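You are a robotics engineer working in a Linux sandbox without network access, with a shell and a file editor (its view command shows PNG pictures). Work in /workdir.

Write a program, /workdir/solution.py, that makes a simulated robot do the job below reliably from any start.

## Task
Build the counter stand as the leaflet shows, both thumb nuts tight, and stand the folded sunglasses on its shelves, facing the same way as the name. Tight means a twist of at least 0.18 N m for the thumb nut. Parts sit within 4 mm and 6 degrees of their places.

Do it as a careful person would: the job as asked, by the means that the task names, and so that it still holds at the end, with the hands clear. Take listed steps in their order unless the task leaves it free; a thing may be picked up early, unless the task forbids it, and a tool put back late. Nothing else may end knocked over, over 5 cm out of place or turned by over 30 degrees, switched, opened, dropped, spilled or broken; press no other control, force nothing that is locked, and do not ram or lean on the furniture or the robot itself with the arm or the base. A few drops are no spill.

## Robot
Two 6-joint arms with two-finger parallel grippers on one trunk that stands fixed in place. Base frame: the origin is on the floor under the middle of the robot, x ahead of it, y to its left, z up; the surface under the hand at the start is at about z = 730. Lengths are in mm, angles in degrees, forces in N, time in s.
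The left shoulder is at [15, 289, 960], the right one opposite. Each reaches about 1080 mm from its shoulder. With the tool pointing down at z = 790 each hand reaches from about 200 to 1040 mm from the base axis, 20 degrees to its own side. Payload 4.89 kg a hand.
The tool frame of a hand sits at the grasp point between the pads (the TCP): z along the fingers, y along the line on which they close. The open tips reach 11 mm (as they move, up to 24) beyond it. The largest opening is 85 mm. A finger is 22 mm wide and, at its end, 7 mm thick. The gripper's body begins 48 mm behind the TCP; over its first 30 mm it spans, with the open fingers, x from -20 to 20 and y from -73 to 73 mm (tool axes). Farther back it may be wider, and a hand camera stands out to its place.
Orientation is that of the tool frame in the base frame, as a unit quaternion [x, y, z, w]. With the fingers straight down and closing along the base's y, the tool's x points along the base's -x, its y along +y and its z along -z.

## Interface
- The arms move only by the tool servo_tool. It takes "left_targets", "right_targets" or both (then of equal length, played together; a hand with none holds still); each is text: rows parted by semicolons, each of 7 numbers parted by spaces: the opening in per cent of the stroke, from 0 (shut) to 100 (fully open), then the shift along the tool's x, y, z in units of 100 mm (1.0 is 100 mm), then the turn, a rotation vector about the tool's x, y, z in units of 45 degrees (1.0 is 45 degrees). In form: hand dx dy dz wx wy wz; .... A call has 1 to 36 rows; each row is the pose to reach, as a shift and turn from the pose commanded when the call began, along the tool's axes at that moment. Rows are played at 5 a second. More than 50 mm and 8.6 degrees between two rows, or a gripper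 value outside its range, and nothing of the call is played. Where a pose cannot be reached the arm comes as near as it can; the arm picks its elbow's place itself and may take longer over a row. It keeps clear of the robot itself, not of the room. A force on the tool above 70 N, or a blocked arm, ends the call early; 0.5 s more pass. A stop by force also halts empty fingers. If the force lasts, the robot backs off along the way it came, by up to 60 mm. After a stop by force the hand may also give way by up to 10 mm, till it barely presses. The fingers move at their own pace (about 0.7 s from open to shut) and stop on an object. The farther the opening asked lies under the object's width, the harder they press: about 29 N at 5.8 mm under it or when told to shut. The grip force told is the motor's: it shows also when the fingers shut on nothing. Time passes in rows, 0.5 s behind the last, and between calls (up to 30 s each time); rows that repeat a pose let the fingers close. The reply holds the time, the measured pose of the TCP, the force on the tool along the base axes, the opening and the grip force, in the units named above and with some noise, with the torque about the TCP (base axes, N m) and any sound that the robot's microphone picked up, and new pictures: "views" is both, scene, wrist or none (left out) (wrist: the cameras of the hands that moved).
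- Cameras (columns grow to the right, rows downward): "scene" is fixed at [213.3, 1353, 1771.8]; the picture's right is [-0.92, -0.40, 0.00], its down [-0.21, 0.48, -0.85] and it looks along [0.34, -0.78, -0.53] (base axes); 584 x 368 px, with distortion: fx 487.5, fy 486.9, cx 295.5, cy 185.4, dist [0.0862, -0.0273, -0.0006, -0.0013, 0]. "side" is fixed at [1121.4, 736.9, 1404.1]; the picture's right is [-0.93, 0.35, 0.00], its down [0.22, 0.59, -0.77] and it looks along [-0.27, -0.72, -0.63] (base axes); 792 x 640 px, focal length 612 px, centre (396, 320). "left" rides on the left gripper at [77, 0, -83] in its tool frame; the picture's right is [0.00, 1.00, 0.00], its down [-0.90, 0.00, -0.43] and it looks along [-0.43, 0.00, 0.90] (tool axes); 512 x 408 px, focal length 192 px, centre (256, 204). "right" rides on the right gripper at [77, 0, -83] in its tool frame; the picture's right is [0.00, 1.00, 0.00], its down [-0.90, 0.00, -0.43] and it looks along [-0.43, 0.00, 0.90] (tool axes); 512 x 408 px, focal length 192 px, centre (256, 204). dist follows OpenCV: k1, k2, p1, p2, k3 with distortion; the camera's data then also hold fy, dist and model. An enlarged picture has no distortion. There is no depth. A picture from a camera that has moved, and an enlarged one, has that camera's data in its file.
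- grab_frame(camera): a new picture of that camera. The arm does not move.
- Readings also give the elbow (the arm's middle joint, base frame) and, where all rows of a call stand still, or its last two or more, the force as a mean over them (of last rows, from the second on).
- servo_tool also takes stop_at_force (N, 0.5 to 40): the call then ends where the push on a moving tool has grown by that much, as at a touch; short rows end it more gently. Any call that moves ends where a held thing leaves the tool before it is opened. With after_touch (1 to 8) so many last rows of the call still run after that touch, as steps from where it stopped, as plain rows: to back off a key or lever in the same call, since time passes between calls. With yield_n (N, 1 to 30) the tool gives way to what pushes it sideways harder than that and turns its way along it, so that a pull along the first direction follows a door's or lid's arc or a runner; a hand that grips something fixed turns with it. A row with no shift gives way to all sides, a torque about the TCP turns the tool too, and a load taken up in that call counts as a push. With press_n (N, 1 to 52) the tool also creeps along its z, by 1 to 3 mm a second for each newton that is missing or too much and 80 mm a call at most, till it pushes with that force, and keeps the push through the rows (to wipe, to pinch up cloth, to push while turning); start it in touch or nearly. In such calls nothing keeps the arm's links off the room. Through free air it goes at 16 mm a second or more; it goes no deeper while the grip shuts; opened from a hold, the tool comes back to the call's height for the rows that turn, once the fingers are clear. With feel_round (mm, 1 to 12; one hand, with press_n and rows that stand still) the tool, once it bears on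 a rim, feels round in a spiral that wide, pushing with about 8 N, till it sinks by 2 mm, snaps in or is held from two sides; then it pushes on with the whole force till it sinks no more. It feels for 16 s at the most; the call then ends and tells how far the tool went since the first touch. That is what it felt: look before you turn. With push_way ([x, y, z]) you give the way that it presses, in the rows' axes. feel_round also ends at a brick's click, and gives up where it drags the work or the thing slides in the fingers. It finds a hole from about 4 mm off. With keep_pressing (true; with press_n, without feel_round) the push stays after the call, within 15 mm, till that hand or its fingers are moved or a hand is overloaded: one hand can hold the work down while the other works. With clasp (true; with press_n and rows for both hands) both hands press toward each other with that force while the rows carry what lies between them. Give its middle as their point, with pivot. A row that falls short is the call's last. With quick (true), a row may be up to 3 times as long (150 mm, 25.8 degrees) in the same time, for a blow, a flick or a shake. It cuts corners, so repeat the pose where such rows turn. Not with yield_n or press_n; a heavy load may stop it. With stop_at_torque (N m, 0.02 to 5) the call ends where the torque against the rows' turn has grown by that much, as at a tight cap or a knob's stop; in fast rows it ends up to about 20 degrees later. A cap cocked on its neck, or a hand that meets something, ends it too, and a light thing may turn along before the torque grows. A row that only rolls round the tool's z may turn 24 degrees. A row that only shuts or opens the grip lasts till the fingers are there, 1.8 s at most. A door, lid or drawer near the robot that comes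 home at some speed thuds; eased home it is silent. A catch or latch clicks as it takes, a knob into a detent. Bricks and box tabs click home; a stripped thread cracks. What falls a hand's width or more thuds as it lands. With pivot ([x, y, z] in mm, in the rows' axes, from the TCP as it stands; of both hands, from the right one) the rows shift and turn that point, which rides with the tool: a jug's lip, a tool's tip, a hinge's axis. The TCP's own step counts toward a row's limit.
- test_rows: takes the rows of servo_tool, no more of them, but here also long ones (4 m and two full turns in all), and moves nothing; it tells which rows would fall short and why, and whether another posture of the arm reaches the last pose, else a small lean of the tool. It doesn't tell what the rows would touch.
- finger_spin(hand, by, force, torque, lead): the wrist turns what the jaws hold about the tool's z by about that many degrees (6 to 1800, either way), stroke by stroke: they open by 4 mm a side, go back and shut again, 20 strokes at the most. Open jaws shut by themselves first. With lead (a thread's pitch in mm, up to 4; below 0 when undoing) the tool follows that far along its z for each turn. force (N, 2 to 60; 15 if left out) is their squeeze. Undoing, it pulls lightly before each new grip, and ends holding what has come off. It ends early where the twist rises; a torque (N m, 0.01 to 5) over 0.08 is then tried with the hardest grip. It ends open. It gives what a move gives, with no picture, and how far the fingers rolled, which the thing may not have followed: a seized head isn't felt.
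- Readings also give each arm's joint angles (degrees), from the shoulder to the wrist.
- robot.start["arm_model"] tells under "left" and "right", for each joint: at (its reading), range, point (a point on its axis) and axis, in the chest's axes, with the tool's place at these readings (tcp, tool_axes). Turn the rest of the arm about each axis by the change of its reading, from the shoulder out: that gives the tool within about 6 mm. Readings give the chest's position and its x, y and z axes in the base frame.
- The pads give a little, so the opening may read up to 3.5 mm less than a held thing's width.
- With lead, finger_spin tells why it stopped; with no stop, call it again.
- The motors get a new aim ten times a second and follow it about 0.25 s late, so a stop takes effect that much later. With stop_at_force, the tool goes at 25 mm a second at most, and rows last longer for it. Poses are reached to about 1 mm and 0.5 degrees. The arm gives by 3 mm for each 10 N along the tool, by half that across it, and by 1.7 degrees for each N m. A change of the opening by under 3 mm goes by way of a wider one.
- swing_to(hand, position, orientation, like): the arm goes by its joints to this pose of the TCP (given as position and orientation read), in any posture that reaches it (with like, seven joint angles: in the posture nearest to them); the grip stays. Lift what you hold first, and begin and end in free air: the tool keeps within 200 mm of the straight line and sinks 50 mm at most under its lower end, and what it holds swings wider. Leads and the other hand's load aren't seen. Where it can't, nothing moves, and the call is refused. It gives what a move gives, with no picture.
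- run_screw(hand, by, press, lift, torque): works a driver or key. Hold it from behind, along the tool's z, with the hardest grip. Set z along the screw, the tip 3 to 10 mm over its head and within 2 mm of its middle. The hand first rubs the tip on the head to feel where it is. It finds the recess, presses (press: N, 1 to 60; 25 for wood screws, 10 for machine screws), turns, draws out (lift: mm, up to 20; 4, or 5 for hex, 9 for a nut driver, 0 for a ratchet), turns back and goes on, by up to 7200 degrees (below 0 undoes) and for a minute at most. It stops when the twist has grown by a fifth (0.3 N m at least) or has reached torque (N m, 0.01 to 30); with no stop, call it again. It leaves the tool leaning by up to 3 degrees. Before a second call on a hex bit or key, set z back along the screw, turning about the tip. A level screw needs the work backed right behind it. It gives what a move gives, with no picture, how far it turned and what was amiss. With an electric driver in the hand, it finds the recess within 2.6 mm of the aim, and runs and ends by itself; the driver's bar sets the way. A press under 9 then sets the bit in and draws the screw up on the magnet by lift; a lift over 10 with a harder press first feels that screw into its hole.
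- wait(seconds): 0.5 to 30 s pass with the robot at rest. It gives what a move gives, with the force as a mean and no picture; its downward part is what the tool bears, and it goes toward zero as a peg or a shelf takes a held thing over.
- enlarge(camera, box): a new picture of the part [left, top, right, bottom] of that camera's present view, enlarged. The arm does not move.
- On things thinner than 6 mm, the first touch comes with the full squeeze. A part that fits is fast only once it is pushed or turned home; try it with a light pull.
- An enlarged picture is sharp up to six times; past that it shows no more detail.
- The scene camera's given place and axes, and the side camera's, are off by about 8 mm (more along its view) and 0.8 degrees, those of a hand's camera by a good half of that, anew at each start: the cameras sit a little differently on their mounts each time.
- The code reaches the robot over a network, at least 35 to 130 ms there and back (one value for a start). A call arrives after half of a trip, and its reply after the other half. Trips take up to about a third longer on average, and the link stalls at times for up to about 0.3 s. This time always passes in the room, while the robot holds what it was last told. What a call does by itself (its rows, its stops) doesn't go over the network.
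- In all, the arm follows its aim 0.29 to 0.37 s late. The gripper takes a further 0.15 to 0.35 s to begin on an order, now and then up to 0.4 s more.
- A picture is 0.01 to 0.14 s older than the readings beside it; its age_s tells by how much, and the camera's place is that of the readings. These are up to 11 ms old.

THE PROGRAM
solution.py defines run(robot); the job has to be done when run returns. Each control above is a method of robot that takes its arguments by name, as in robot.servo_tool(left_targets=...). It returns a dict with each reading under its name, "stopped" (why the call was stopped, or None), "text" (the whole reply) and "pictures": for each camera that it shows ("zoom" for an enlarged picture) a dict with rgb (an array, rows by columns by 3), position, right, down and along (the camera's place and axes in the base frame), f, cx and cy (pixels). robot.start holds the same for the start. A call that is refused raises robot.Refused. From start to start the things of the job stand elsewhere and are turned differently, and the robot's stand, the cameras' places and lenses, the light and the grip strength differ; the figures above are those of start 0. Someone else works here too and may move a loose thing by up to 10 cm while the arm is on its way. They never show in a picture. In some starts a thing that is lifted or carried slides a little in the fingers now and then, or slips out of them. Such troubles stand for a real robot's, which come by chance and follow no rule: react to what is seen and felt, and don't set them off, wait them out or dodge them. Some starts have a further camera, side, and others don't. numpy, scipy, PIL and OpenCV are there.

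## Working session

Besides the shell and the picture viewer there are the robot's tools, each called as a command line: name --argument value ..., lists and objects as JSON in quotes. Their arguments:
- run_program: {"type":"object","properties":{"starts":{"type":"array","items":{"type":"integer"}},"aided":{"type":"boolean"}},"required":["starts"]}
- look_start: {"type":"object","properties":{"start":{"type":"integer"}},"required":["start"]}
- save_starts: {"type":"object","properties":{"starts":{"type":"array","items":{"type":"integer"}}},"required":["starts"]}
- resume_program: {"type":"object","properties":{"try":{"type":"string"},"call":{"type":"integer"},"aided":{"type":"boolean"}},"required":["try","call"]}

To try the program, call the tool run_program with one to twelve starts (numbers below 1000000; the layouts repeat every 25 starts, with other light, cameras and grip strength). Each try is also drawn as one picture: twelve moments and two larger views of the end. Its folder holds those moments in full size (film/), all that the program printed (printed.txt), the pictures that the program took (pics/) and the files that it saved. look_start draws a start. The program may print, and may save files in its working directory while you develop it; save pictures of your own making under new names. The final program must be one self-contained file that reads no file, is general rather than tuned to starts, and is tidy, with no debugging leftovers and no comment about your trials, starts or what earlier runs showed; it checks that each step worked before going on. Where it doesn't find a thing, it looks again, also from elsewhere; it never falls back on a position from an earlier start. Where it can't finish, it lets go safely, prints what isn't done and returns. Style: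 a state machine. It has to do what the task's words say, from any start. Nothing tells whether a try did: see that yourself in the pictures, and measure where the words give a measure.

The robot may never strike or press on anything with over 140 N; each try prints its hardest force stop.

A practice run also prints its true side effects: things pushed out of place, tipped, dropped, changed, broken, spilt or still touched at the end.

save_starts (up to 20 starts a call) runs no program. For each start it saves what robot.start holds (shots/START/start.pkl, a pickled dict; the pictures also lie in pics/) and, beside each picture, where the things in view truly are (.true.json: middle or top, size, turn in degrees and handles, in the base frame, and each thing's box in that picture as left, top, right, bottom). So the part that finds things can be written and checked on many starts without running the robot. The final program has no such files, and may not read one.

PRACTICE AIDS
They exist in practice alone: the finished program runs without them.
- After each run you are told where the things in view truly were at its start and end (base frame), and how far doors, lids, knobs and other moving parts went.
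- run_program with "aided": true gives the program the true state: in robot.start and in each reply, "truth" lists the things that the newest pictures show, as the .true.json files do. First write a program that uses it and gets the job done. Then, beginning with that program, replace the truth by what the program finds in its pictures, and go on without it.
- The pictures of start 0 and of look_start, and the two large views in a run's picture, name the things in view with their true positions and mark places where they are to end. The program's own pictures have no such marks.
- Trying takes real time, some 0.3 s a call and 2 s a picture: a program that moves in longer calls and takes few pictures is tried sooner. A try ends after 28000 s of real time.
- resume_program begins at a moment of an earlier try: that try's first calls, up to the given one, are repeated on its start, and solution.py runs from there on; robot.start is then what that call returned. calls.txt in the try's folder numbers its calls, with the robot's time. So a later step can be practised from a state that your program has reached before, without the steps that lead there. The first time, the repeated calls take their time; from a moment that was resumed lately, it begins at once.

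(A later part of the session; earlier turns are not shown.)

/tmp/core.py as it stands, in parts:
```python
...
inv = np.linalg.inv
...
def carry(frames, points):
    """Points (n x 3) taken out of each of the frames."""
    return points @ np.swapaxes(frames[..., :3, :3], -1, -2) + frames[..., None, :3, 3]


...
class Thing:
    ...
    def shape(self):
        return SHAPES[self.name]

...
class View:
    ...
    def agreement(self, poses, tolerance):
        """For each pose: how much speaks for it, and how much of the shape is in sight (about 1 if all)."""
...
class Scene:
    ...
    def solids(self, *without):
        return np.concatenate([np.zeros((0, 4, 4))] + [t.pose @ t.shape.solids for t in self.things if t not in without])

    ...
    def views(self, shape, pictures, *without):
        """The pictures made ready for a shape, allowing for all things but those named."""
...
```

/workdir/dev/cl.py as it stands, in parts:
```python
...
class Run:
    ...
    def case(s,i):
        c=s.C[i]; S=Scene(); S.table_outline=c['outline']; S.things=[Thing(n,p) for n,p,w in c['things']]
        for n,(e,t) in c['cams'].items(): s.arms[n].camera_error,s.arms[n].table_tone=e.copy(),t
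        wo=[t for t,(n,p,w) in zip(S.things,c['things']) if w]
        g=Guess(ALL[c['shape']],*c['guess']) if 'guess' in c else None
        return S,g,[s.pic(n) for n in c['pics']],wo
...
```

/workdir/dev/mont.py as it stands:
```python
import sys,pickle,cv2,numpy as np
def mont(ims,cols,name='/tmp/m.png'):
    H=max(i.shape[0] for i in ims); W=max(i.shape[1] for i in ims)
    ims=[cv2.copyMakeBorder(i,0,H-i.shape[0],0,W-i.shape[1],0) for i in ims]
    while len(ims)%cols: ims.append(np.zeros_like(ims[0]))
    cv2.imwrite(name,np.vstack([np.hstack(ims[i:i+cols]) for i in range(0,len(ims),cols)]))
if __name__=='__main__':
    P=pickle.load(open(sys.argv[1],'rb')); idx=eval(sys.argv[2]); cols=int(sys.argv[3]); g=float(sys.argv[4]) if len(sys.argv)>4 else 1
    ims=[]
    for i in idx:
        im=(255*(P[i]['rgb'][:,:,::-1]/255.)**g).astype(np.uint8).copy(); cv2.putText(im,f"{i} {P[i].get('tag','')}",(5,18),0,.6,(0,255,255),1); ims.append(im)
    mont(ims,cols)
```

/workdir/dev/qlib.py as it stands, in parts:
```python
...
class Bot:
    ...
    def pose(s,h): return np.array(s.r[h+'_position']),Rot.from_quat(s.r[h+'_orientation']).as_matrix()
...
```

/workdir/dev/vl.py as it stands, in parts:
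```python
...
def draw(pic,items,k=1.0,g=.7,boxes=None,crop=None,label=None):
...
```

```bash
cd /workdir; cat src/g_job.py; cat dev/log.py; cat dev/cl.py
```

```text
# ---------------------------------------------------------------------------- the job

SNUG, TIGHT = 0.1, 0.26
ROUNDS = 10


class Job(Cell):
    """The state machine: each state does its work and returns the next one."""

    def __init__(self, robot):
        super().__init__(robot)
        self.done, self.tight, self.first_pictures = {}, [], []
        self.step = self.thing = self.plan = self.origin = self.last_seen = None
        self.name_read = False
        self.rounds = 0

    def work(self):
        state = self.survey
        while state:
            try:
                state = state()
            except (Trouble, self.robot.Refused) as trouble:
                print(f"{state.__name__}: {trouble}")
                self.rounds += 1
                state = self.recover if self.rounds < ROUNDS else self.give_up

    @property
    def holder(self):
        return next((arm for arm in self.arms if arm.load), None)

    def seat(self, step):
        return self.foot.pose @ step.seat

    def seated(self, thing):
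        """The thing as it would be in the present step's seat."""
        return Thing(thing.name, self.seat(self.step), self.foot, self.step.entry + 5)

    def sits(self, thing, step, height=3):
        misses = inv(self.seat(step)) @ thing.pose @ thing.shape.turns
        x, y, z = place_of(misses[0])
        return np.hypot(x, y) < 6 and abs(z) < height and length(turn_of(misses)).min() < (15 if thing.shape is NUT else 7)

    def survey(self):
        """Finds the table and everything on it."""
        self.things, pictures = [], self.first_pictures
        for aside in (0, 70, -70):
            pictures += self.sweep(aside)
            self.find_table(pictures)
            for name in ("easel", "foot"):
                self.discover(name, pictures)
            if self.named("foot") and self.calibrate(pictures):
                for name in SHAPES:
                    self.discover(name, pictures, 1 if aside >= 0 else None)
                if not any(self.lacking(step.name) for step in STEPS):
                    break
        if not self.named("foot"):
            raise Trouble("the foot is not to be seen")
        return self.align_cameras

    def align_cameras(self):
        """Takes close pictures of the foot from all sides, to learn how the hand cameras are mounted."""
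        points, pictures = carry(self.foot.pose, FOOT.corners * (0.8, 1, 1)), self.first_pictures
        for arm in self.arms:
            tools = [STRAIGHT_DOWN]
            for slants, distance in (((10, 0, 20), 230), ((40, 30), 260), ((25, 10), 170), ((40, 30), 260), ((25, 10), 170)):
                def novel(_, options):
                    return -np.minimum(apart(options[:, None], np.array(tools))[1].min(1), 100) / 40

                if self.observe(arm, points, slants, (distance, distance + 60), novel):
                    pictures.append(self.look(arm, points))
                    tools.append(arm.tool)
            self.park(arm)
        if not self.calibrate(pictures):
            raise Trouble("the pictures of the foot do not agree")
        self.step = STEPS[0]
        return self.choose

    def choose(self):
        """Goes on to the first open step, and plans the way of its part."""
        for self.step in (step for step in STEPS if step not in self.done):
            things = [thing for thing in self.named(self.step.name) if thing not in self.done.values()]
            things = [thing for thing in things if thing.carrier is self.foot] or things
            if not things:
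                return self.give_up
            if self.sits(things[0], self.step) and (things[0].shape is not NUT or things[0] in self.tight):
                self.done[self.step], self.rounds = things[0], 0
                continue
            if things[0].shape is BOARD and not self.name_read:
                self.thing = things[0]
                return self.read_name
            plans = {Planner(self, thing, self.step).from_table(): thing for thing in things}
            self.plan = best_of(plans)
            self.rounds += 1
            if not self.plan or self.rounds >= ROUNDS:
                return self.give_up
            self.thing = plans[self.plan]
            return self.approach
        return self.inspect

    def read_name(self):
        """Finds out which side of the board bears the name."""
        board = self.thing
        self.park(*self.arms)
        for distance in (260, 340, 200):
            pictures = self.view(board.corners, (55, 45, 65), distance + np.array([0, 100, 220]),
                                 lambda rays, _: 4 * (1 - np.abs(rays @ board.pose[:3, 1])))
            if not self.relocate(board, pictures):
                return self.miss(board)
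            front, back = (self.lettering(board, pose, pictures) for pose in board.pose @ about(Z, [0, 180]))
            if abs(front - back) > 0.3:
                board.pose, self.name_read = board.pose @ about(Z, 180 * (back > front)), True
                return self.choose
        raise Trouble("the name can't be made out")

    def approach(self):
        """Brings the open hand before the part and looks whether it is still there."""
        arm, grip, thing = self.plan.arm, self.plan.grip, self.thing
        self.park(self.other(arm))
        self.travel(arm, thing.pose @ grip.taken().tool @ along(Z, -STAND_OFF), grip.opening())
        planned = thing.pose
        if not self.relocate(thing, [self.look(arm, np.concatenate([thing.corners, place_of(planned) + 35 * CUBE]))]):
            return self.miss(thing)
        if thing.shape is NUT:
            thing.pose = frame(place_of(thing.pose) - place_of(planned)) @ planned
        return self.take if close(thing.pose, planned, 7, 5) else self.choose

    def take(self):
        """Grips the part and lifts it free."""
        arm, grip, thing = self.plan.arm, self.plan.grip, self.thing
        self.close_in(arm, thing.pose @ grip.taken().tool)
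        fit = self.measure(self.expected(thing, 2), [self.look(arm, thing.corners, 0.3)], thing)
        if fit.sight > 0.25 and (fit.agreement < 0.05 or apart(fit.pose, thing.pose)[0] > 5):
            raise Trouble(f"the {thing.name} is no longer between the fingers")
        if thing.shape is NUT and self.sits(thing, self.step, 9):
            arm.grip = grip
            return self.tighten
        self.origin = replace(thing)
        self.clasp(arm, thing, grip)
        thing.carrier, thing.rise = None, Thing.rise
        self.glide(arm, along(Z, self.origin.rise) @ arm.command, 10)
        return self.carry_on

    def carry_on(self):
        """Plans the way on for the part as it is held."""
        arm = self.holder
        self.park(self.other(arm))
        self.plan = Planner(self, self.thing, self.step).onward({arm: ([arm.grip], np.zeros(1))})
        if not self.plan:
            return self.put_back
        return {"seat": self.mount, "put down": self.put_down, "hand over": self.hand_over}[self.plan.action]

    def put_down(self):
        """Lays the part where a hand can take it afresh."""
        self.set_down(self.holder, self.plan.pose)
        self.thing.pose = self.plan.pose
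        return self.choose

    def put_back(self):
        """Returns the part to where it was taken from."""
        self.set_down(self.holder, self.origin.pose, self.origin.rise - 5 if self.origin.carrier else 0)
        self.thing.move_to(self.origin)
        return self.choose

    def hand_over(self):
        """Passes the part to the other hand."""
        giver, grip, thing = self.holder, self.plan.next_grip, self.thing
        taker = self.other(giver)
        self.travel(giver, self.plan.pose @ giver.hold)
        self.travel(taker, thing.pose @ grip.tool @ along(Z, -STAND_OFF), grip.opening())
        self.measure_hold(giver, [self.look(arm, thing.corners) for arm in self.arms])
        self.close_in(taker, thing.pose @ grip.tool)
        self.clasp(taker, thing, grip)
        self.let_go(giver)
        return self.carry_on

    def mount(self):
        """Aims the part at what it goes on, and lowers it into its seat."""
        arm, step, thing, seat = self.holder, self.step, self.thing, self.seat(self.step)
        offset = inv(seat) @ self.plan.pose
        drop, turn = offset[2, 3], about(Z, turn_of(offset)[2])
        arm.hold, arm.grip = turn @ arm.hold, replace(arm.grip, tool=turn @ arm.grip.tool)
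        pictures = self.hover(arm, along(Z, drop) @ seat, step.entry - drop, place_of(seat) + step.entry * Z)
        if thing.shape is BOARD:
            front, back = (self.lettering(thing, pose, pictures) for pose in thing.pose @ about(Z, [0, 180]))
            arm.hold = about(Z, 180 * (back > front + 0.5)) @ arm.hold
        if not close(arm.hold, arm.grip.tool, 9, 8):
            arm.grip = replace(arm.grip, tool=arm.hold)
            return self.carry_on
        mouth = self.measure_mouth(pictures)
        if "glasses" in thing.name:
            self.lower(arm, mouth, mouth, step.entry, 3, 3)
        elif thing.shape is NUT:
            self.lower(arm, mouth, mouth, step.entry, 6, 8)
            return self.tighten
        elif drop:
            self.lower(arm, along(Z, drop + 6) @ mouth, along(Z, drop + 6) @ seat, step.entry - drop - 6, 6, 2)
        else:
            self.lower(arm, mouth, seat if step.supports else mouth, step.entry, 6, 2)
        return self.release

    def measure_mouth(self, pictures):
        """The present step's seat, put where the parts that it goes on are seen to stand."""
        step, seat, shifts = self.step, self.seat(self.step), []
        for support, nominal in ([(self.done[STEPS[number]], self.seat(STEPS[number])) for number in step.supports]
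                                 or [(self.foot, self.foot.pose)]):
            guess = Guess(support.shape, nominal, nominal @ along(Z, 14), np.array([1, 1, 0.5, 1.5, 1.5, 1.5]))
            if support.shape is FOOT:
                guess = Guess(FOOT, nominal, seat, np.array([1.5, 1.5, 0.5, 0, 0, 0.3]))
            fit = self.measure(guess, pictures, support)
            if fit.sight > 0.2 and fit.agreement < 0 and fit.quality < 0.4:
                self.last_seen = place_of(seat)
                raise Trouble(f"the {support.name} is not in its place")
            shifts.append(fit.pose @ inv(nominal))
        left, right = (carry(shift @ seat, np.array([(x, 0, step.entry)]))[0]
                       for shift, x in ((shifts[0], -62), (shifts[-1], 62)))
        x = unit((right - left) * (1, 1, 0))
        mouth = frame_of_axes((left + right) / 2 - step.entry * Z, x, np.cross(Z, x), Z)
        if step.name == "nut":
            mouth = self.measure(Guess(STUD, mouth, mouth, np.array([1.5, 1.5, 0.3, 0, 0, 0])), pictures).pose
        return mouth

    def tighten(self):
        """Turns the nut stroke by stroke: lightly till it is snug, then slowly with the full grip."""
        arm = self.plan.arm
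        arm.load, grip, seat = None, arm.grip, self.seat(self.step)
        axis = seat @ about(Z, turn_of(inv(seat) @ arm.tool @ inv(grip.tool))[2])
        obstacles = np.concatenate([self.obstacles(self.thing), self.other(arm).body()])
        first, last = stroke_range(arm, axis @ along(Z, 1), grip, obstacles)

        def swing(end, pace, sink, **options):
            start = turn_of(inv(axis) @ arm.command @ inv(grip.tool))[2]
            shares = np.linspace(0, 1, int(abs(end - start) / pace) + 2)[1:]
            poses = axis @ along(Z, 2 - sink * shares) @ about(Z, start + shares * (end - start))
            return self.play(arm, poses @ grip.tool, **options)

        stops = 0
        for turned in range(0, 4500, first - last):
            self.set_fingers(arm, grip.opening(releasing=True))
            swing(first, 22, 0, quick=True)
            firm = stops or turned > 2800
            self.set_fingers(arm, 0 if firm else grip.width - 3.5)
            if not arm.holding or abs(arm.width - grip.width) > 4:
                raise Trouble("the nut is not on its post")
            stopped = (swing(last, 3, 1, stop_at_torque=TIGHT) if firm else
                       swing(last, 20, 1.5, quick=True, stop_at_torque=SNUG))
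            stops = stops + 1 if stopped else 0
            if stops == 3:
                self.tight.append(self.thing)
                return self.release
        self.thing.move_to(self.seated(self.thing))
        raise Trouble("the nut does not come tight")

    def release(self):
        """Lets go, and looks whether the part sits in its place."""
        arm, thing = self.plan.arm, self.thing
        thing.move_to(self.seated(thing))
        self.let_go(arm)
        found = self.relocate(thing, [self.look(hand, thing.corners, 0.25) for hand in self.arms])
        self.park(self.other(arm))
        return self.choose if found else self.miss(thing)

    def inspect(self):
        """Looks the finished stand over."""
        self.park(*self.arms)
        pictures = self.view(np.concatenate([thing.corners for thing in self.done.values()]), (45, 55, 35), (360, 440, 520))
        for step, thing in self.done.items():
            fit = self.measure(self.expected(thing, 2), pictures, thing)
            if fit.sight > 0.5 and not fit.plausible:
                self.step = step
                return self.miss(self.done.pop(step))
        print("The stand is built and the sunglasses stand on it.")
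        return None

    def miss(self, thing, place=None):
        print(f"the {thing.name} is not where it was expected")
        self.thing, self.last_seen = thing, place_of(thing.pose) if place is None else place
        return self.search

    def search(self):
        """Looks for a missing part round the place where it was last seen, then all over the table."""
        self.park(*self.arms)
        ring = (*self.last_seen[:2], self.table + 20) + CUBE * (120, 120, 20)
        pictures = self.view(ring, (20, 35, 5, 50), (360, 440, 520))
        for aside in (None, 0, 70):
            if aside is not None:
                pictures += self.sweep(aside)
                for base in self.named("foot") + self.named("block"):
                    self.relocate(base, pictures)
            if self.holder or self.relocate(self.thing, pictures, fallen=True):
                self.name_read &= self.thing.shape is not BOARD or bool(self.holder)
                self.last_seen = None
                return self.carry_on if self.holder else self.choose
        return self.give_up

    def recover(self):
        """Draws the empty hands back after trouble, and takes the work up again."""
        for arm in self.arms:
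            arm.command = arm.tool
            if arm.load and not arm.holding:
                thing, arm.load, self.last_seen = arm.load, None, place_of(arm.load.pose)
                places = [self.origin, self.seated(thing)]
                thing.move_to(min(places, key=lambda place: length((place_of(place.pose) - self.last_seen)[:2])))
        for arm in self.arms:
            others = np.concatenate([self.obstacles(), self.other(arm).body()])
            if not arm.load and clearance(arm.body(), others) < 25:
                self.set_fingers(arm, max(arm.opening, min(arm.width + RELEASE_SLACK, STROKE)))
                self.glide(arm, arm.command @ along(Z, -STAND_OFF), stop_at_force=15)
        if not self.step:
            return self.survey
        if self.last_seen is not None:
            return self.search
        return self.carry_on if self.holder else self.choose

    def give_up(self):
        """Puts back what is held, clears the hands and tells what is left undone."""
        for action in (self.recover, lambda: self.holder and self.put_back(), lambda: self.park(*self.arms)):
            try:
                action()
            except (Trouble, self.robot.Refused) as trouble:
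                print(f"give_up: {trouble}")
        print("Not done:", ", ".join(step.name for step in STEPS if step not in self.done) or "the last check")
        return None


def run(robot):
    Job(robot).work()

import pickle,time,traceback,builtins,sys
np.set_printoptions(precision=1,suppress=True,linewidth=190)
NM={'concrete foot':'foot','drilled block':'block','grooved upright':'upright','long maple post':'long post','short maple post':'short post','mirror panel':'mirror','name board':'board','small shelf':'shelf','thumb nut':'nut','sample sunglasses':'glasses'}
NAME={id(v):k for k,v in SHAPES.items()}; NAME[id(STUD)]='stud'
class Dev(Job):
    truth=[]; cases=[]; pics={}; t=0; state=''; notes=[]; quiet=False
    def work(self):
        for n in 'survey align_cameras choose read_name approach take carry_on put_down put_back hand_over mount tighten release inspect search recover give_up'.split():
            def wrap(f,n=n):
                def g():
                    self.state=n; c0=time.process_time()
                    if n not in('choose','carry_on'): print('%4.0f %s %s'%(self.t,n.upper(),self.step.name if self.step else ''))
                    if n in('put_back','search','recover','give_up'): self.notes.append('%.0f %s %s'%(self.t,n,self.step.name if self.step else ''))
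                    try: return f()
                    except (Trouble,self.robot.Refused) as e: self.notes.append('%.0f %s: %s'%(self.t,n,str(e)[:90])); raise
                    finally:
                        p=self.plan
                        if n in('choose','carry_on') and p: print('     plan',self.step.name,p.arm.name,p.action,'%.1f'%p.cost,'spot',p.grip.spot,'w',p.grip.width,'skew %.0f'%length(turn_of(p.grip.skew)),'lean %.0f'%np.degrees(np.arccos(np.clip(-p.grip.tool[2,2],-1,1))),'cpu %.0f'%(time.process_time()-c0))
                        if n in('survey','align_cameras'): print('     cam',[a.camera_error.round(2).tolist() for a in self.arms],'foot',[t.pose[:3,3] for t in self.named('foot')],len(self.things))
                g.__name__=n; return g
            setattr(self,n,wrap(getattr(self,n)))
        super().work()
    def call(self,control,**a):
        R=self.robot; me=self
        class P:
            Refused=R.Refused
            def __getattr__(s,k):
                def f(**a):
                    r=getattr(R,k)(**a); me.t=r.get('t',me.t)
                    if r.get('pictures') and r.get('truth') is not None: me.truth=[t for t in r['truth'] if t['name'] in NM]
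                    h='left' if 'left_targets' in a else 'right'
                    snd=[l for l in r['text'].split('\n') if 'heard' in l]
                    if snd: me.notes.append('%.0f %s %s'%(me.t,me.state,snd[0]))
                    if r.get('stopped') or snd or 'press_n' in a or (me.state=='tighten' and 'stop_at_torque' in a):
                        A=me.arms[h=='right']; z=''
                        if me.step and me.state in('mount','tighten') and A.hold is not None:
                            T=frame(r[h+'_position'],np.degrees(Rotation.from_quat(r[h+'_orientation']).as_rotvec())); d=inv(me.seat(me.step))@T@inv(A.hold if A.load else A.grip.tool); z='at %s %.0f'%(place_of(d),turn_of(d)[2])
                        print('       >',(r.get('stopped') or '-').split('hand): ')[-1][:48],*snd,z,'F',np.array(r[h+'_force']),'tz',r[h+'_torque'][2],'w',r[h+'_gripper_width'],r[h+'_finger_force'],{k:v for k,v in a.items() if k.startswith(('stop','press'))})
                    return r
                return f
        self.robot=P()
        try: return super().call(control,**a)
        finally: self.robot=R
    def look(self,arm,points,margin=.12):
        p=super().look(arm,points,margin); p.n=len(self.pics); p.truth=self.truth
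        self.pics[p.n]=dict(png=cv2.imencode('.png',p.rgb)[1],arm=arm.name,screens=p.screens,mount=p.mount,focal=p.focal,centre=p.centre,truth=self.truth,t=self.t)
        return p
    def clasp(self,arm,thing,grip):
        try: super().clasp(arm,thing,grip)
        finally: print('     clasp w',arm.width,arm.squeeze,'F',arm.force)
    def vs(self,shape,pose,pictures):
        n=NAME[id(shape)].replace('orange ','').replace('white ',''); c=[t for p in pictures for t in p.truth if NM[t['name']]==n]
        if not c: return ''
        mid=carry(pose,(shape.middle*(1,n!='glasses',1))[None])[0]; t=min(c[::-1],key=lambda t:round(length(t['centre']-mid),1))
        return '| true %s yaw %.0f tilt %d'%((t['centre']-mid),(t['yaw']-np.degrees(np.arctan2(pose[1,0],pose[0,0]))+180)%360-180,t['tilt'])
    def keep(self,kind,shape,pictures,without,fit,**kw):
        self.cases.append(dict(kind=kind,state=self.state,t=self.t,shape=NAME[id(shape)],pics=[p.n for p in pictures],things=[(t.name,t.pose.copy(),t in without) for t in self.things],
            cams={a.name:(a.camera_error.copy(),a.table_tone) for a in self.arms},outline=self.table_outline,fit=dict(fit.__dict__),**kw))
        return '     #%d %s %s q%.2f a%.2f s%.2f'%(len(self.cases)-1,kind,NAME[id(shape)],fit.quality,fit.agreement,fit.sight)
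    def measure(self,guess,pictures,*without):
        f=super().measure(guess,pictures,*without); d=inv(guess.pivot)@f.pose@inv(guess.pose)@guess.pivot
        s=self.keep('measure',guess.shape,pictures,without,f,guess=(guess.pose,guess.pivot,guess.doubt))
        if self.state not in('survey','align_cameras'): print(s,'shift',place_of(d),turn_of(d),self.vs(guess.shape,f.pose,pictures))
        return f
    def find(self,shape,pictures,*without,**kw):
        f=super().find(shape,pictures,*without,**kw); print(self.keep('find',shape,pictures,without,f,**kw),'at',place_of(f.pose),'up',f.pose[2,:3],self.vs(shape,f.pose,pictures)); return f
    def calibrate(self,pictures):
        ok=super().calibrate(pictures); self.keep('calibrate',FOOT,pictures,[],Fit(self.foot.pose)); print('     calibrated',ok,self.vs(FOOT,self.foot.pose,pictures)); return ok
    def lettering(self,*a):
        v=super().lettering(*a); print('     lettering %.2f'%v); return v
def run(robot):
    j=Dev(robot)
    try: j.work()
    except Exception: print(traceback.format_exc()[-1500:])
    pickle.dump((j.cases,j.pics),open('cases.pkl','wb'))
    print(' '*2000+'\nt=%.0f done %d/12'%(j.t,len(j.done)),*j.notes[:22],sep='\n')
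from vl import *
ALL=dict(SHAPES,stud=STUD)
class Run:
    def __init__(s,run):
        s.C,s.raw=pickle.load(open(f'/workdir/runs/{run}/cases.pkl','rb')); s.arms={n:A(n) for n in('left','right')}; s.cache={}; s.name=run
    def pic(s,n):
        if n not in s.cache:
            if len(s.cache)>40: s.cache.clear()
            s.cache[n]=pic_of(s.raw[n],s.arms); s.cache[n].truth=s.raw[n]['truth']
        return s.cache[n]
    def case(s,i):
        c=s.C[i]; S=Scene(); S.table_outline=c['outline']; S.things=[Thing(n,p) for n,p,w in c['things']]
        for n,(e,t) in c['cams'].items(): s.arms[n].camera_error,s.arms[n].table_tone=e.copy(),t
        wo=[t for t,(n,p,w) in zip(S.things,c['things']) if w]
        g=Guess(ALL[c['shape']],*c['guess']) if 'guess' in c else None
        return S,g,[s.pic(n) for n in c['pics']],wo
NM2=dict(NM,**{'sample sunglasses':'glasses'})
def vs(name,pose,P):
    shape=ALL[name]; n=name.split()[-1] if 'glasses' in name else name; c=[t for p in P for t in p.truth if NM2[t['name']]==n]
    if not c: return None
    mid=carry(pose,(shape.middle*(1,n!='glasses',1))[None])[0]; t=min(c[::-1],key=lambda t:round(length(t['centre']-mid),1))
    return np.r_[t['centre']-mid,(t['yaw']-np.degrees(np.arctan2(pose[1,0],pose[0,0]))+180)%360-180,t['tilt']]
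def show(run,idx,k=.8,cols=3,tint=False,crop=None):
    R=Run(run) if isinstance(run,str) else run; ims=[]
    for i in idx:
        S,g,P,wo=R.case(i); c=R.C[i]; sh=ALL[c['shape']]
        for p in P[:4]:
            ims.append(draw(p,[(sh,c['fit']['pose'])]+([(sh,g.pose,(0,0,255))] if g and 0 else []),k,boxes=S.solids(*wo),label='#%d %s'%(i,p.arm.name),crop=crop))
            if tint: ims.append(cv2.resize(cv2.cvtColor((p.tint(sh.colour)*255).astype(np.uint8),cv2.COLOR_GRAY2BGR),None,fx=k,fy=k))
    mont(ims,cols)
if __name__=='__main__': show(sys.argv[1],eval(sys.argv[2]),*map(eval,sys.argv[3:]))
```

```bash
cd /workdir; cat dev/vl.py; cat dev/ed.py; sed -n 1,200p runs/012_start0/printed.txt | cut -c1-200 | grep -v '^ *$' | sed -n 20,200p
```

```text
from off import *
import types
from mont import mont
SHAPE=SHAPES
class A:
    def __init__(s,n): s.name=n; s.camera_error=np.zeros(6); s.table_tone=np.zeros(3,np.float32)
def pic_of(p,arms):
    m=p['mount']; return Picture(dict(rgb=cv2.imdecode(p['png'],1),position=m[:3,3],right=m[:3,0],down=m[:3,1],along=m[:3,2],f=p['focal'],cx=p['centre'][0]+.5,cy=p['centre'][1]+.5),arms[p['arm']],p['screens'])
def load(run):
    C=pickle.load(open(f'/workdir/runs/{run}/cases.pkl','rb')); arms={n:A(n) for n in('left','right')}
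    for c in C:
        c['P']=[pic_of(p,arms) for p in c['pics']]; c['T']=[Thing(n,T) for n,T in c['things']]
    return C,arms
def solids(T,*wo): return np.concatenate([np.zeros((0,4,4))]+[t.pose@t.shape.solids for t in T if t not in wo])
def draw(pic,items,k=1.0,g=.7,boxes=None,crop=None,label=None):
    im=cv2.resize((255*(pic.rgb[:,:,::-1]/255.)**g).astype(np.uint8),None,fx=k,fy=k,interpolation=cv2.INTER_CUBIC)
    for shape,pose,*col in items:
        w=showing(shape.edges,place_of(inv(pose)@pic.camera)); P=carry(pose,shape.edges[:,0])
        hid=hidden(place_of(pic.camera),P,np.concatenate([pose@shape.solids]+([pic.screens,boxes] if boxes is not None else [])))
        for u,ww in zip(((pic.project(P)+.5)*k-.5)[~hid],w[~hid]):
            if ww>0 and abs(u).max()<5000: cv2.circle(im,tuple(np.round(u*16).astype(int)),10,col[0] if col else ((0,255,0) if ww>.7 else (255,255,0)),-1,cv2.LINE_AA,4)
    if crop:
        u=pic.project(carry(items[0][1],items[0][0].corners))*k; lo=np.clip(u.min(0)-crop,0,None).astype(int); hi=(u.max(0)+crop).astype(int); im=im[lo[1]:hi[1],lo[0]:hi[0]].copy()
    if label: cv2.putText(im,label,(3,14),0,.5,(0,255,255),1)
    return im
import os
def cal(run):
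    C,arms=load(run); T=C[0]['T']; foot=[t for t in T if t.name=='foot'][0]
    f=f'/tmp/cal_{run}.pkl'
    for n,a in arms.items():
        P=[p for p in C[0]['P'] if p.arm is a]; v=[]
        for p in P:
            u=p.project(np.array([(x,y,730) for x in range(640,1000,10) for y in range(-500,400,10)],float)); u=u[p.within(u)]
            v.append(sample(p.tone,u[None])[0])
        v=np.concatenate(v); a.table_tone=(np.median(v-v[:,1:2],0)+np.median(v[:,1])).astype(np.float32)
    if not os.path.exists(f):
        g=Guess(FOOT,foot.pose,foot.pose,np.array([10,10,1,.05,.05,3.]))
        r=g.polish(C[1]['P']+C[0]['P'],solids(T,foot),np.zeros(6),(12,12,8,8,5,3,2,1.5,1,1),list(arms.values()))
        pickle.dump((r.pose,{n:a.camera_error for n,a in arms.items()}),open(f,'wb'))
    pose,E=pickle.load(open(f,'rb'))
    for n,a in arms.items(): a.camera_error=E[n]
    for c in C:
        for t in c['T']:
            if t.name=='foot': t.pose=pose
    return C,arms
def rect(pic,pose,axes,rng,k=5,g=.7):
    # rectified view on a plane of the part: origin o, axes a,b
    o,a,b=axes; U,V=np.meshgrid(np.arange(rng[0],rng[1],1/k),np.arange(rng[3],rng[2],-1/k))
    im=sample(pic.rgb,pic.project(carry(pose,np.array(o)+U[...,None]*a+V[...,None]*b)))
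    im=(255*(im[:,:,::-1]/255.)**g).astype(np.uint8).copy()
    for u in range(int(np.ceil(rng[0]/10))*10,rng[1],10):
        for v in range(int(np.ceil(rng[2]/10))*10,rng[3],10): cv2.circle(im,(int((u-rng[0])*k),int((rng[3]-v)*k)),2 if u==0 or v==0 else 1,(0,255,0),-1)
    return im
def old(s):
    P,T=pickle.load(open(f'/workdir/runs/009_start{s}/survey.pkl','rb')); arms={n:A(n) for n in('left','right')}
    return [Picture(p,arms[p['hand']],np.zeros((0,4,4))) for p in P],from_truth(T)
def err(T,name,pose):
    c=[t for t in T if t.name==name]
    if not c: return '?'
    t=min(c,key=lambda t:length(place_of(t.pose)-place_of(pose))); d=inv(t.pose)@pose; return '%5.1f %5.1f %4.1f|%6.1f'%(*place_of(d),turn_of(d)[2])
def fs(f): return 'q%.2f a%.2f s%.1f n%d'%(f.quality,f.agreement,f.sight,f.support)
def sub(path,*pairs):
    path='/workdir/'+path; s=open(path).read()
    for a,b in pairs:
        assert s.count(a)==1,(path,a,s.count(a))
        s=s.replace(a,b)
    open(path,'w').write(s)
 149 TAKE short post
     #49 measure short post q0.94 a0.34 s0.70 shift [ 0.  -0.6  0.6] [ 0.  -0.1  0.2] | true [0.  0.8 0.8] yaw -0 tilt 0
     clasp w 17.9 28.5 F [-0.4 -0.3 -0.5]
     plan short post right seat 0.0 spot (0, 0, 56) w 18 skew 0 lean 15 cpu 0
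 162 MOUNT short post
     #50 measure short post q0.88 a0.72 s1.28 shift [ 1.5  0.  -1.7] [ 0.2 -0.1 -0.2] | true [ 0.  -1.1 -0.5] yaw 90 tilt 1
     #51 measure short post q0.86 a0.72 s1.28 shift [ 1.5  0.  -1.7] [ 0.2 -0.1 -0.2] | true [ 0.  -1.1 -0.5] yaw 90 tilt 1
     #52 measure foot q0.91 a0.77 s0.76 shift [-0. -0. -0.] [0. 0. 0.] | true [-0.2  0.3  0.1] yaw -0 tilt 0
 184 RELEASE short post
     #53 measure short post q0.90 a0.81 s1.40 shift [1.3 0.2 0.4] [ 0.1 -0.1 -0. ] | true [ 0.2 -0.7  0.2] yaw 90 tilt 0
     plan long post right seat 0.1 spot (0, 0, 111) w 18 skew 0 lean 15 cpu 0
 197 APPROACH long post
     #54 measure long post q0.94 a0.37 s0.66 shift [-0.3 -1.5 -0.5] [ 0.5 -0.1  0.3] | true [-0.8  0.5  0.6] yaw -0 tilt 0
 203 TAKE long post
     #55 measure long post q0.98 a0.38 s0.70 shift [ 0.2 -0.6  0. ] [0.1 0.  0.2] | true [-0.1  0.8  0.6] yaw -1 tilt 0
     clasp w 17.8 28.5 F [ 0.   0.8 -1.1]
     plan long post right seat 0.0 spot (0, 0, 111) w 18 skew 0 lean 15 cpu 0
 214 MOUNT long post
     #56 measure long post q0.92 a0.76 s1.62 shift [-0.2 -0.1 -0.6] [-0.   0.8  0.1] | true [0.1 0.4 0.2] yaw -90 tilt 1
     #57 measure long post q0.94 a0.76 s1.62 shift [-0.2 -0.1 -0.4] [0.  0.9 0.1] | true [0.  0.5 0.4] yaw -90 tilt 1
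     #58 measure foot q0.98 a0.58 s1.21 shift [-0.2 -0.2 -0. ] [ 0.   0.  -0.1] | true [-0.3  0.4  0.1] yaw -0 tilt 0
       > the force on the tool changed by as much as was  at [ 1.7 -0.2 -0.1] -0 F [0.4 0.7 0.2] tz -0.01 w 17.8 28.5 {'stop_at_force': 6}
 231 RELEASE long post
     #59 measure long post q0.92 a0.83 s1.48 shift [ 1.  -0.1  0.1] [ 0.1 -0.1  0.2] | true [ 0.3  0.1 -0. ] yaw -90 tilt 0
     plan shelf right seat 0.1 spot (0, 0, 14) w 24 skew 0 lean 0 cpu 0
 240 APPROACH shelf
     #60 measure shelf q0.92 a0.93 s1.22 shift [-3.4  0.7  0. ] [ 0.   0.  -0.1] | true [ 0.3 -0.   0. ] yaw -0 tilt 0
 245 TAKE shelf
     #61 measure shelf q0.96 a0.89 s0.56 shift [-0.1 -0.5  0. ] [0. 0. 0.] | true [0.3 0.5 0. ] yaw -0 tilt 0
     clasp w 23.8 29.0 F [0.  0.3 0.3]
     plan shelf right seat 0.1 spot (0, 0, 14) w 24 skew 0 lean 0 cpu 0
 257 MOUNT shelf
     #62 measure shelf q0.83 a0.77 s1.08 shift [ 1.6  1.1 -2.5] [-0.3  0.3 -0.5] | true [ 2.1 -1.  -1.7] yaw -1 tilt 0
     #63 measure shelf q0.73 a0.78 s1.06 shift [ 0.1  0.2 -0.4] [0.3 0.  0.1] | true [1.  0.7 0.2] yaw -0 tilt 0
     #64 measure short post q0.91 a0.75 s1.18 shift [-0.4 -0.1  0.2] [ 0.5 -0.1  0.3] | true [0.3 1.  0.4] yaw 89 tilt 0
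       > the force on the tool changed by as much as was  at [-0.7  1.3 21.8] 1 F [-0.4  0.1  1. ] tz 0.02 w 23.8 28.9 {'stop_at_force': 6}
       > it sank and bears again, or is held from two sid at [2.8 1.9 2.4] 1 F [-0.6 -0.5  0.7] tz -0.02 w 23.8 28.8 {'press_n': 8}
       > - at [ 3.1 -0.3  2.5] -1 F [-5.6  0.3  8.5] tz 0.01 w 23.8 28.6 {'press_n': 8}
       > - at [1.9 4.4 2.6] -2 F [ 5.1 -2.1  8.2] tz 0.1 w 23.8 28.3 {'press_n': 8}
mount: the shelf does not go down to its place
 319 RECOVER shelf
     plan shelf right seat 0.1 spot (0, 0, 14) w 24 skew 0 lean 0 cpu 0
 322 MOUNT shelf
     #65 measure shelf q0.95 a0.72 s1.11 shift [-1.6 -1.2  2.6] [ 0.2 -0.6  0.2] | true [0.1 0.4 0.8] yaw 0 tilt 1
     #66 measure shelf q0.94 a0.72 s1.11 shift [-1.5 -0.9  2.5] [ 0.2 -0.7  0.2] | true [0.1 0.2 0.7] yaw 0 tilt 1
     #67 measure short post q0.94 a0.77 s1.24 shift [-0.4 -0.2 -0.2] [-0.1 -0.1  0.7] | true [0.5 1.  0.8] yaw 89 tilt 0
       > the force on the tool changed by as much as was  at [ 0.4 -0.4 -0.3] 0 F [0.3 0.1 1.8] tz 0.0 w 23.8 29.1 {'stop_at_force': 6}
 340 RELEASE shelf
     #68 measure shelf q0.95 a0.81 s2.10 shift [-0.4 -1.9 -0. ] [ 2.9 -0.3  0.2] | true [0.1 1.1 0.2] yaw -0 tilt 3
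     plan shelf right seat 0.9 spot (0, -21, 8) w 66 skew 0 lean 15 cpu 0
 350 APPROACH shelf
     #69 measure shelf q0.93 a0.87 s1.09 shift [-3.6  0.5  0. ] [0. 0. 0.] | true [-0.   0.4  0. ] yaw -0 tilt 0
 355 TAKE shelf
     #70 measure shelf q0.94 a0.86 s0.98 shift [-0.2  0.1  0. ] [ 0.  0. -0.] | true [0.2 0.3 0. ] yaw -0 tilt 0
     clasp w 66.3 29.3 F [-0.2 -0.4  1.9]
     plan shelf right seat 0.6 spot (0, -21, 8) w 66 skew 0 lean 15 cpu 0
 367 MOUNT shelf
       > the held thing left the tool; the commanded pose heard: thud at [-274.2 -198.6  -23.2] -129 F [ 0.8 -1.  -1.5] tz 0.0 w 0.0 23.2 {}
mount: the shelf slipped out of the hand
 370 RECOVER shelf
 370 SEARCH shelf
     #71 measure shelf q0.57 a0.32 s2.20 shift [3.2 3.5 0. ] [0.  0.  5.2] | true [ 0.7 25.   0. ] yaw 5 tilt 0
     #72 find shelf q0.87 a0.81 s2.31 at [ 972.9 -410.   730. ] up [0. 0. 1.] | true [0.9 0.1 0. ] yaw -0 tilt 0
     plan shelf right seat 0.8 spot (0, -21, 8) w 66 skew 0 lean 15 cpu 0
 394 APPROACH shelf
     #73 measure shelf q0.91 a0.88 s1.08 shift [ 0.5 -0.5  0. ] [0.  0.  0.1] | true [0.4 0.6 0. ] yaw -1 tilt 0
 404 TAKE shelf
     #74 measure shelf q0.90 a0.85 s0.98 shift [-0.3  0.1  0. ] [0.  0.  0.1] | true [0.7 0.5 0. ] yaw -1 tilt 0
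     clasp w 65.9 28.6 F [-0.2  0.2  0.4]
     plan shelf right seat 0.6 spot (0, -21, 8) w 66 skew 0 lean 15 cpu 0
 416 MOUNT shelf
     #75 measure shelf q0.81 a0.66 s1.69 shift [ 0.1 -0.2  0.2] [-0.5 -0.6  0.1] | true [ 0.   0.5 -0.1] yaw -0 tilt 1
     #76 measure shelf q0.82 a0.66 s1.69 shift [ 0.1 -0.3  0.3] [-0.6 -0.6  0.1] | true [ 0.   0.4 -0.1] yaw -0 tilt 1
     #77 measure long post q0.90 a0.74 s1.05 shift [0.2 0.2 0.5] [0.2 0.4 0.3] | true [ 0.6  0.3 -0.4] yaw -90 tilt 0
       > the force on the tool changed by as much as was  at [0.7 0.1 0.5] -0 F [0.9 0.2 1.5] tz 0.01 w 65.9 29.0 {'stop_at_force': 6}
 436 RELEASE shelf
     #78 measure shelf q0.85 a0.78 s2.18 shift [ 0.5 -3.6  0.9] [ 2.7 -0.1  0.2] | true [-0.4  0.2 -0.8] yaw -0 tilt 3
     plan nut right seat 0.4 spot (0, 0, 15) w 27.3 skew 0 lean 0 cpu 3
 445 APPROACH nut
     #79 measure nut q0.84 a0.67 s1.23 shift [-3.2 -0.   0. ] [ 0.   0.  -0.6] | true [0.4 1.5 0. ] yaw -171 tilt 0
 453 TAKE nut
     #80 measure nut q0.96 a0.74 s1.15 shift [ 0.3 -0.2  0. ] [ 0.  0. -0.] | true [0.1 1.7 0. ] yaw -171 tilt 0
     clasp w 28.2 28.7 F [ 0.4 -0.2 -0.8]
     plan nut right seat 0.2 spot (0, 0, 15) w 27.3 skew 0 lean 0 cpu 0
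 465 MOUNT nut
     #81 measure nut q0.89 a0.26 s1.86 shift [ 1.8 -0.  -0.4] [ 0.1  0.3 -0. ] | true [ 0.8 -0.2 -0.6] yaw -17 tilt 0
     #82 measure nut q0.75 a0.34 s1.54 shift [-9.4  0.   2.7] [ 0.1 24.7  0. ] | true [-5.1  3.3  2.1] yaw -16 tilt 0
 482 PUT_BACK nut
     #83 measure nut q0.69 a0.74 s1.05 shift [-2.   0.1  3.9] [-0.1 -2.8  0. ] | true [-0.3 11.6  1.4] yaw -17 tilt 25
     #84 measure nut q0.76 a0.76 s1.09 shift [-2.3  0.3  4.8] [-0.1 -3.9 -0. ] | true [-0.5 12.4  1.9] yaw -17 tilt 25
       > the force on the tool changed by as much as was   F [ 0.1 -0.6  0.2] tz 0.03 w 28.2 29.8 {'stop_at_force': 3}
     plan nut right seat 0.4 spot (0, 0, 15) w 27.3 skew 0 lean 0 cpu 3
 509 APPROACH nut
     #85 measure nut q0.86 a0.70 s1.23 shift [-0.9  7.2  0. ] [0.  0.  0.3] | true [0.3 1.2 0. ] yaw -19 tilt 0
     plan nut right seat 0.4 spot (0, 0, 15) w 27.3 skew 0 lean 0 cpu 3
 516 APPROACH nut
     #86 measure nut q0.97 a0.68 s1.23 shift [ 0.  -0.1  0. ] [0.  0.  0.7] | true [0.2 1.4 0. ] yaw -19 tilt 0
 522 TAKE nut
     #87 measure nut q0.73 a0.49 s1.16 shift [0.5 0.5 0. ] [0.  0.  1.4] | true [-0.3  0.9  0. ] yaw -20 tilt 0
     clasp w 28.0 28.8 F [ 0.6 -0.2  0.3]
     plan nut right seat 0.2 spot (0, 0, 15) w 27.3 skew 0 lean 0 cpu 0
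 534 MOUNT nut
     #88 measure nut q0.75 a0.38 s1.83 shift [-5.7  0.3  0.4] [-0.2  5.4  0. ] | true [-4.   2.9  0.4] yaw 34 tilt 1
     #89 measure nut q0.77 a0.47 s1.47 shift [-10.3   0.2   2.2] [-0.  33.5  0.1] | true [-3.   2.5  0.1] yaw 36 tilt 1
 549 PUT_BACK nut
     #90 measure nut q0.78 a0.73 s1.45 shift [-0.2 -0.3  2.3] [ 0.2 -5.7 -0. ] | true [ 0.3  6.  -0.2] yaw 28 tilt 34
     #91 measure nut q0.72 a0.72 s1.51 shift [-0.3 -0.1  3.3] [-0.  -8.9  0. ] | true [-0.   7.  -0.1] yaw 28 tilt 34
       > the force on the tool changed by as much as was   F [0.  0.2 0.6] tz -0.01 w 28.0 28.8 {'stop_at_force': 3}
     plan nut right seat 0.4 spot (0, 0, 15) w 27.3 skew 0 lean 0 cpu 3
 575 APPROACH nut
     #92 measure nut q0.97 a0.70 s1.23 shift [-0.   1.1  0. ] [0.  0.  0.7] | true [0.3 0.3 0. ] yaw 33 tilt 0
 582 TAKE nut
     #93 measure nut q0.83 a0.57 s1.16 shift [0.3 0.2 0. ] [ 0.   0.  -2.6] | true [-0.   0.1  0. ] yaw 36 tilt 0
     clasp w 27.1 29.0 F [ 0.7 -0.9  0. ]
     plan nut right seat 0.2 spot (0, 0, 15) w 27.3 skew 0 lean 0 cpu 0
 594 MOUNT nut
     #94 measure nut q0.75 a0.34 s1.75 shift [-8.4  0.7  2.2] [-0.2 -0.9 -0. ] | true [-6.8  4.   2.1] yaw 111 tilt 0
     #95 measure nut q0.82 a0.42 s1.40 shift [-8.7 -0.1  1.8] [ 0.1 35.  -0. ] | true [-0.5  1.1 -0.5] yaw 113 tilt 0
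 611 PUT_BACK nut
     #96 measure nut q0.72 a0.72 s1.02 shift [ 0.1 -0.8  0.6] [ 0.1 -5.4  0.1] | true [ 1.1  3.2 -1.6] yaw 104 tilt 35
     #97 measure nut q0.89 a0.81 s0.98 shift [-6.4 -0.2 11.7] [ -0.1 -15.4   0.1] | true [-0.6 16.   2.2] yaw 104 tilt 35
       > the force on the tool changed by as much as was   F [ 1.  -0.4 -0.3] tz -0.01 w 26.1 28.9 {'stop_at_force': 3}
     plan nut right seat 0.4 spot (0, 0, 15) w 27.3 skew 0 lean 0 cpu 3
 642 APPROACH nut
     #98 measure nut q0.87 a0.91 s1.23 shift [-0.9 11.5  0. ] [0.  0.  0.4] | true [0.2 0.8 0. ] yaw 99 tilt 0
     plan nut right seat 0.4 spot (0, 0, 15) w 27.3 skew 0 lean 0 cpu 3
 649 APPROACH nut
     #99 measure nut q1.00 a0.90 s1.22 shift [-0.2 -0.2  0. ] [ 0.   0.  -0.1] | true [0.4 1.  0. ] yaw 100 tilt 0
 660 TAKE nut
     #100 measure nut q0.99 a0.82 s1.15 shift [-0.1 -0.1  0. ] [0. 0. 0.] | true [0.5 1.1 0. ] yaw 100 tilt 0
     clasp w 28.1 28.6 F [ 0.2 -0.3  0.7]
     plan nut right seat 0.2 spot (0, 0, 15) w 27.3 skew 0 lean 0 cpu 0
 672 MOUNT nut
     #101 measure nut q0.92 a0.57 s1.97 shift [ 0.8 -0.2  0. ] [-0.  -0.8  0. ] | true [-0.3  1.1  0.4] yaw 125 tilt 1
     #102 measure nut q0.92 a0.57 s1.97 shift [ 0.8 -0.2  0. ] [-0.  -0.9  0. ] | true [-0.3  1.1  0.4] yaw 125 tilt 1
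     #103 measure shelf q0.89 a0.76 s1.14 shift [-0.3 -2.5  0.5] [ 2.7 -0.3  0.4] | true [-0.5  1.1 -0.5] yaw -1 tilt 3
     #104 measure stud q0.93 a0.27 s1.88 shift [ 0.8  0.5 -0.1] [0. 0. 0.] 
       > the force on the tool changed by as much as was  at [-0.2 -3.1  6. ] 1 F [ 0.1 -1.2  1.1] tz 0.02 w 28.1 28.3 {'stop_at_force': 6}
 690 TIGHTEN nut
       > - at [2.  0.  0.9] -138 F [ 1.1 -1.4  4.8] tz 0.05 w 27.2 13.6 {'stop_at_torque': 0.1}
       > - at [2.3 0.1 0.9] -138 F [ 1.1 -1.5  4.3] tz 0.03 w 25.6 7.2 {'stop_at_torque': 0.1}
       > - at [1.8 0.4 1.1] -138 F [ 2.6 -1.2  2.3] tz 0.04 w 27.5 13.7 {'stop_at_torque': 0.1}
       > - at [1.6 0.7 0.7] -138 F [ 2.3 -0.9  2.7] tz 0.0 w 27.6 13.0 {'stop_at_torque': 0.1}
       > - at [ 1.2 -0.2  0.8] -138 F [ 1.3 -0.8  3.3] tz 0.04 w 25.5 7.1 {'stop_at_torque': 0.1}
       > - at [1.7 0.7 1. ] -138 F [ 0.9 -0.9  3.2] tz 0.04 w 27.6 13.7 {'stop_at_torque': 0.1}
       > - at [2.2 0.2 0.7] -138 F [ 1.3 -1.9  1.8] tz 0.03 w 27.4 13.6 {'stop_at_torque': 0.1}
       > - at [1.9 0.7 0.4] -138 F [ 1.8 -0.2  4. ] tz 0.03 w 25.7 7.4 {'stop_at_torque': 0.1}
       > - at [2.6 0.4 0.6] -138 F [ 2.2 -1.6  1.2] tz 0.03 w 27.8 15.7 {'stop_at_torque': 0.1}
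       > - at [1.6 0.5 0.3] -138 F [ 3.5 -2.1  2. ] tz 0.04 w 27.5 15.4 {'stop_at_torque': 0.1}
       > - at [ 2.4 -0.1  0.9] -138 F [ 1.1 -1.4  4. ] tz -0.01 w 26.1 8.0 {'stop_at_torque': 0.1}
       > - at [ 2.2 -0.1  0.3] -138 F [ 1.6 -2.   2.1] tz 0.04 w 27.5 16.5 {'stop_at_torque': 0.1}
       > - at [1.7 0.5 1. ] -138 F [ 0.6 -0.8  5.1] tz 0.0 w 27.7 16.5 {'stop_at_torque': 0.1}
       > - at [1.6 0.  0.2] -138 F [ 2.  -1.7 -0.5] tz 0.03 w 26.1 7.2 {'stop_at_torque': 0.1}
       > the torque grew by the amount asked; the command at [1.9 0.9 1.2] -75 F [0.5 0.8 0.8] tz -0.2 w 26.3 12.4 {'stop_at_torque': 0.1}
       > the torque grew by the amount asked; the command at [0.6 0.8 2.1] 5 F [-0.1 -0.2 -0.2] tz -0.02 w 25.9 28.8 {'stop_at_torque': 0.26}
       > the torque grew by the amount asked; the command at [0.7 0.3 2.4] 2 F [ 0.  -0.7  0.6] tz -0.04 w 26.0 29.1 {'stop_at_torque': 0.26}
 810 RELEASE nut
     #105 measure nut q0.93 a0.29 s2.26 shift [-0.4 -2.3  0.2] [ 1.  -0.2  0.2] | true [-0.4  0.5 -0.1] yaw 104 tilt 1
     plan nut right seat 1.1 spot (0, 0, 15) w 27.3 skew 0 lean 10 cpu 1
 819 APPROACH nut
     #106 measure nut q0.84 a0.69 s1.21 shift [-3.7  0.7  0. ] [ 0.   0.  -0.9] | true [0.2 0.4 0. ] yaw 89 tilt 0
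 826 TAKE nut
     #107 measure nut q0.99 a0.70 s1.11 shift [-0.3 -0.5  0. ] [ 0.   0.  -0.5] | true [0.6 0.9 0. ] yaw 89 tilt 0
     clasp w 28.2 29.0 F [ 0.5 -0.1 -0.1]
     plan nut right seat 0.9 spot (0, 0, 15) w 27.3 skew 0 lean 10 cpu 0
 838 MOUNT nut
     #108 measure nut q0.97 a0.45 s1.91 shift [ 0.1 -0.1  0.8] [ 0.  -0.8 -0.1] | true [-0.   0.4  0.7] yaw -92 tilt 0
     #109 measure nut q0.78 a0.46 s1.73 shift [7.8 0.  0.4] [  0.  -26.9   0. ] | true [0.7 2.1 0.1] yaw -92 tilt 0
     #110 measure shelf q0.89 a0.75 s1.18 shift [ 0.2 -3.5  0. ] [ 2.8 -0.2 -0.1] | true [-0.2  0.5  0.1] yaw -0 tilt 3
     #111 measure stud q1.00 a0.28 s1.49 shift [-0.   0.7 -0. ] [ 0.  0. -0.] 
       > the force on the tool changed by as much as was  at [ 1.2 -2.3  5.4] -0 F [0.  1.7 1.2] tz -0.01 w 28.2 29.1 {'stop_at_force': 6}
 855 TIGHTEN nut
       > - at [ 1.8 -0.2  1.5] -120 F [0.9 0.  0.9] tz 0.02 w 26.7 11.8 {'stop_at_torque': 0.1}
       > - at [ 0.8 -2.   1.7] -120 F [-0.1 -1.   1.5] tz 0.05 w 27.6 16.2 {'stop_at_torque': 0.1}
       > - at [ 2.7 -1.1  1.5] -120 F [-0.6 -1.5  2.4] tz 0.02 w 27.9 13.6 {'stop_at_torque': 0.1}
       > - at [ 0.9 -1.5  1.3] -120 F [ 1.  -0.1  0.3] tz 0.01 w 26.0 7.7 {'stop_at_torque': 0.1}
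       > - at [ 1.1 -1.3  1.5] -120 F [0.3 0.  2.5] tz 0.02 w 27.8 14.0 {'stop_at_torque': 0.1}
       > - at [ 0.8 -0.4  2.2] -120 F [-0.7 -0.8  1.1] tz 0.01 w 27.6 16.5 {'stop_at_torque': 0.1}
       > - at [ 1.5 -0.8  2.3] -120 F [ 0.3 -0.7  2.2] tz 0.04 w 26.1 7.5 {'stop_at_torque': 0.1}
       > - at [ 0.9 -1.4  2.2] -120 F [ 0.9 -0.4  1. ] tz 0.05 w 27.8 13.3 {'stop_at_torque': 0.1}
       > - at [ 2.1 -0.6  2.2] -120 F [-0.8  0.   1.1] tz 0.06 w 28.0 16.9 {'stop_at_torque': 0.1}
```

```bash
cd /workdir/dev; cat > n1.py <<'E'
from cl import *
R=Run(sys.argv[1]); ims=[]
for i in eval(sys.argv[2]):
    S,g,P,wo=R.case(i); c=R.C[i]; V=S.views(g.shape,P,*wo)
    for v in V:
        print(i,v.picture.arm.name,v.agreement(c['fit']['pose'][None],1)[:,0].round(2).tolist(),v.agreement(g.pose[None],1)[:,0].round(2).tolist(),'f',v.picture.focal)
        ims.append(draw(v.picture,[(g.shape,c['fit']['pose'])],.9,boxes=S.solids(*wo),label='#%d'%i))
        gi=cv2.cvtColor(((v.gain+1)*127).astype(np.uint8),cv2.COLOR_GRAY2BGR)
        d=carry(inv(v.picture.camera)@c['fit']['pose'],g.shape.middle[None])[0,2]
        gi[v.depths<d+15,2]=255; gi[v.depths<d-15,0]=255
        ims.append(cv2.resize(gi,None,fx=.9,fy=.9))
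mont(ims,4)
E
python n1.py 012_start0 '[81,94]'
```

```text
import 1.6
81 left [0.24, 0.71] [0.25, 0.67] f 1151.1
81 right [0.23, 1.15] [0.15, 1.15] f 839.5
94 left [0.37, 0.65] [0.41, 0.83] f 1142.2
94 right [0.22, 1.1] [0.24, 1.12] f 815.4
```

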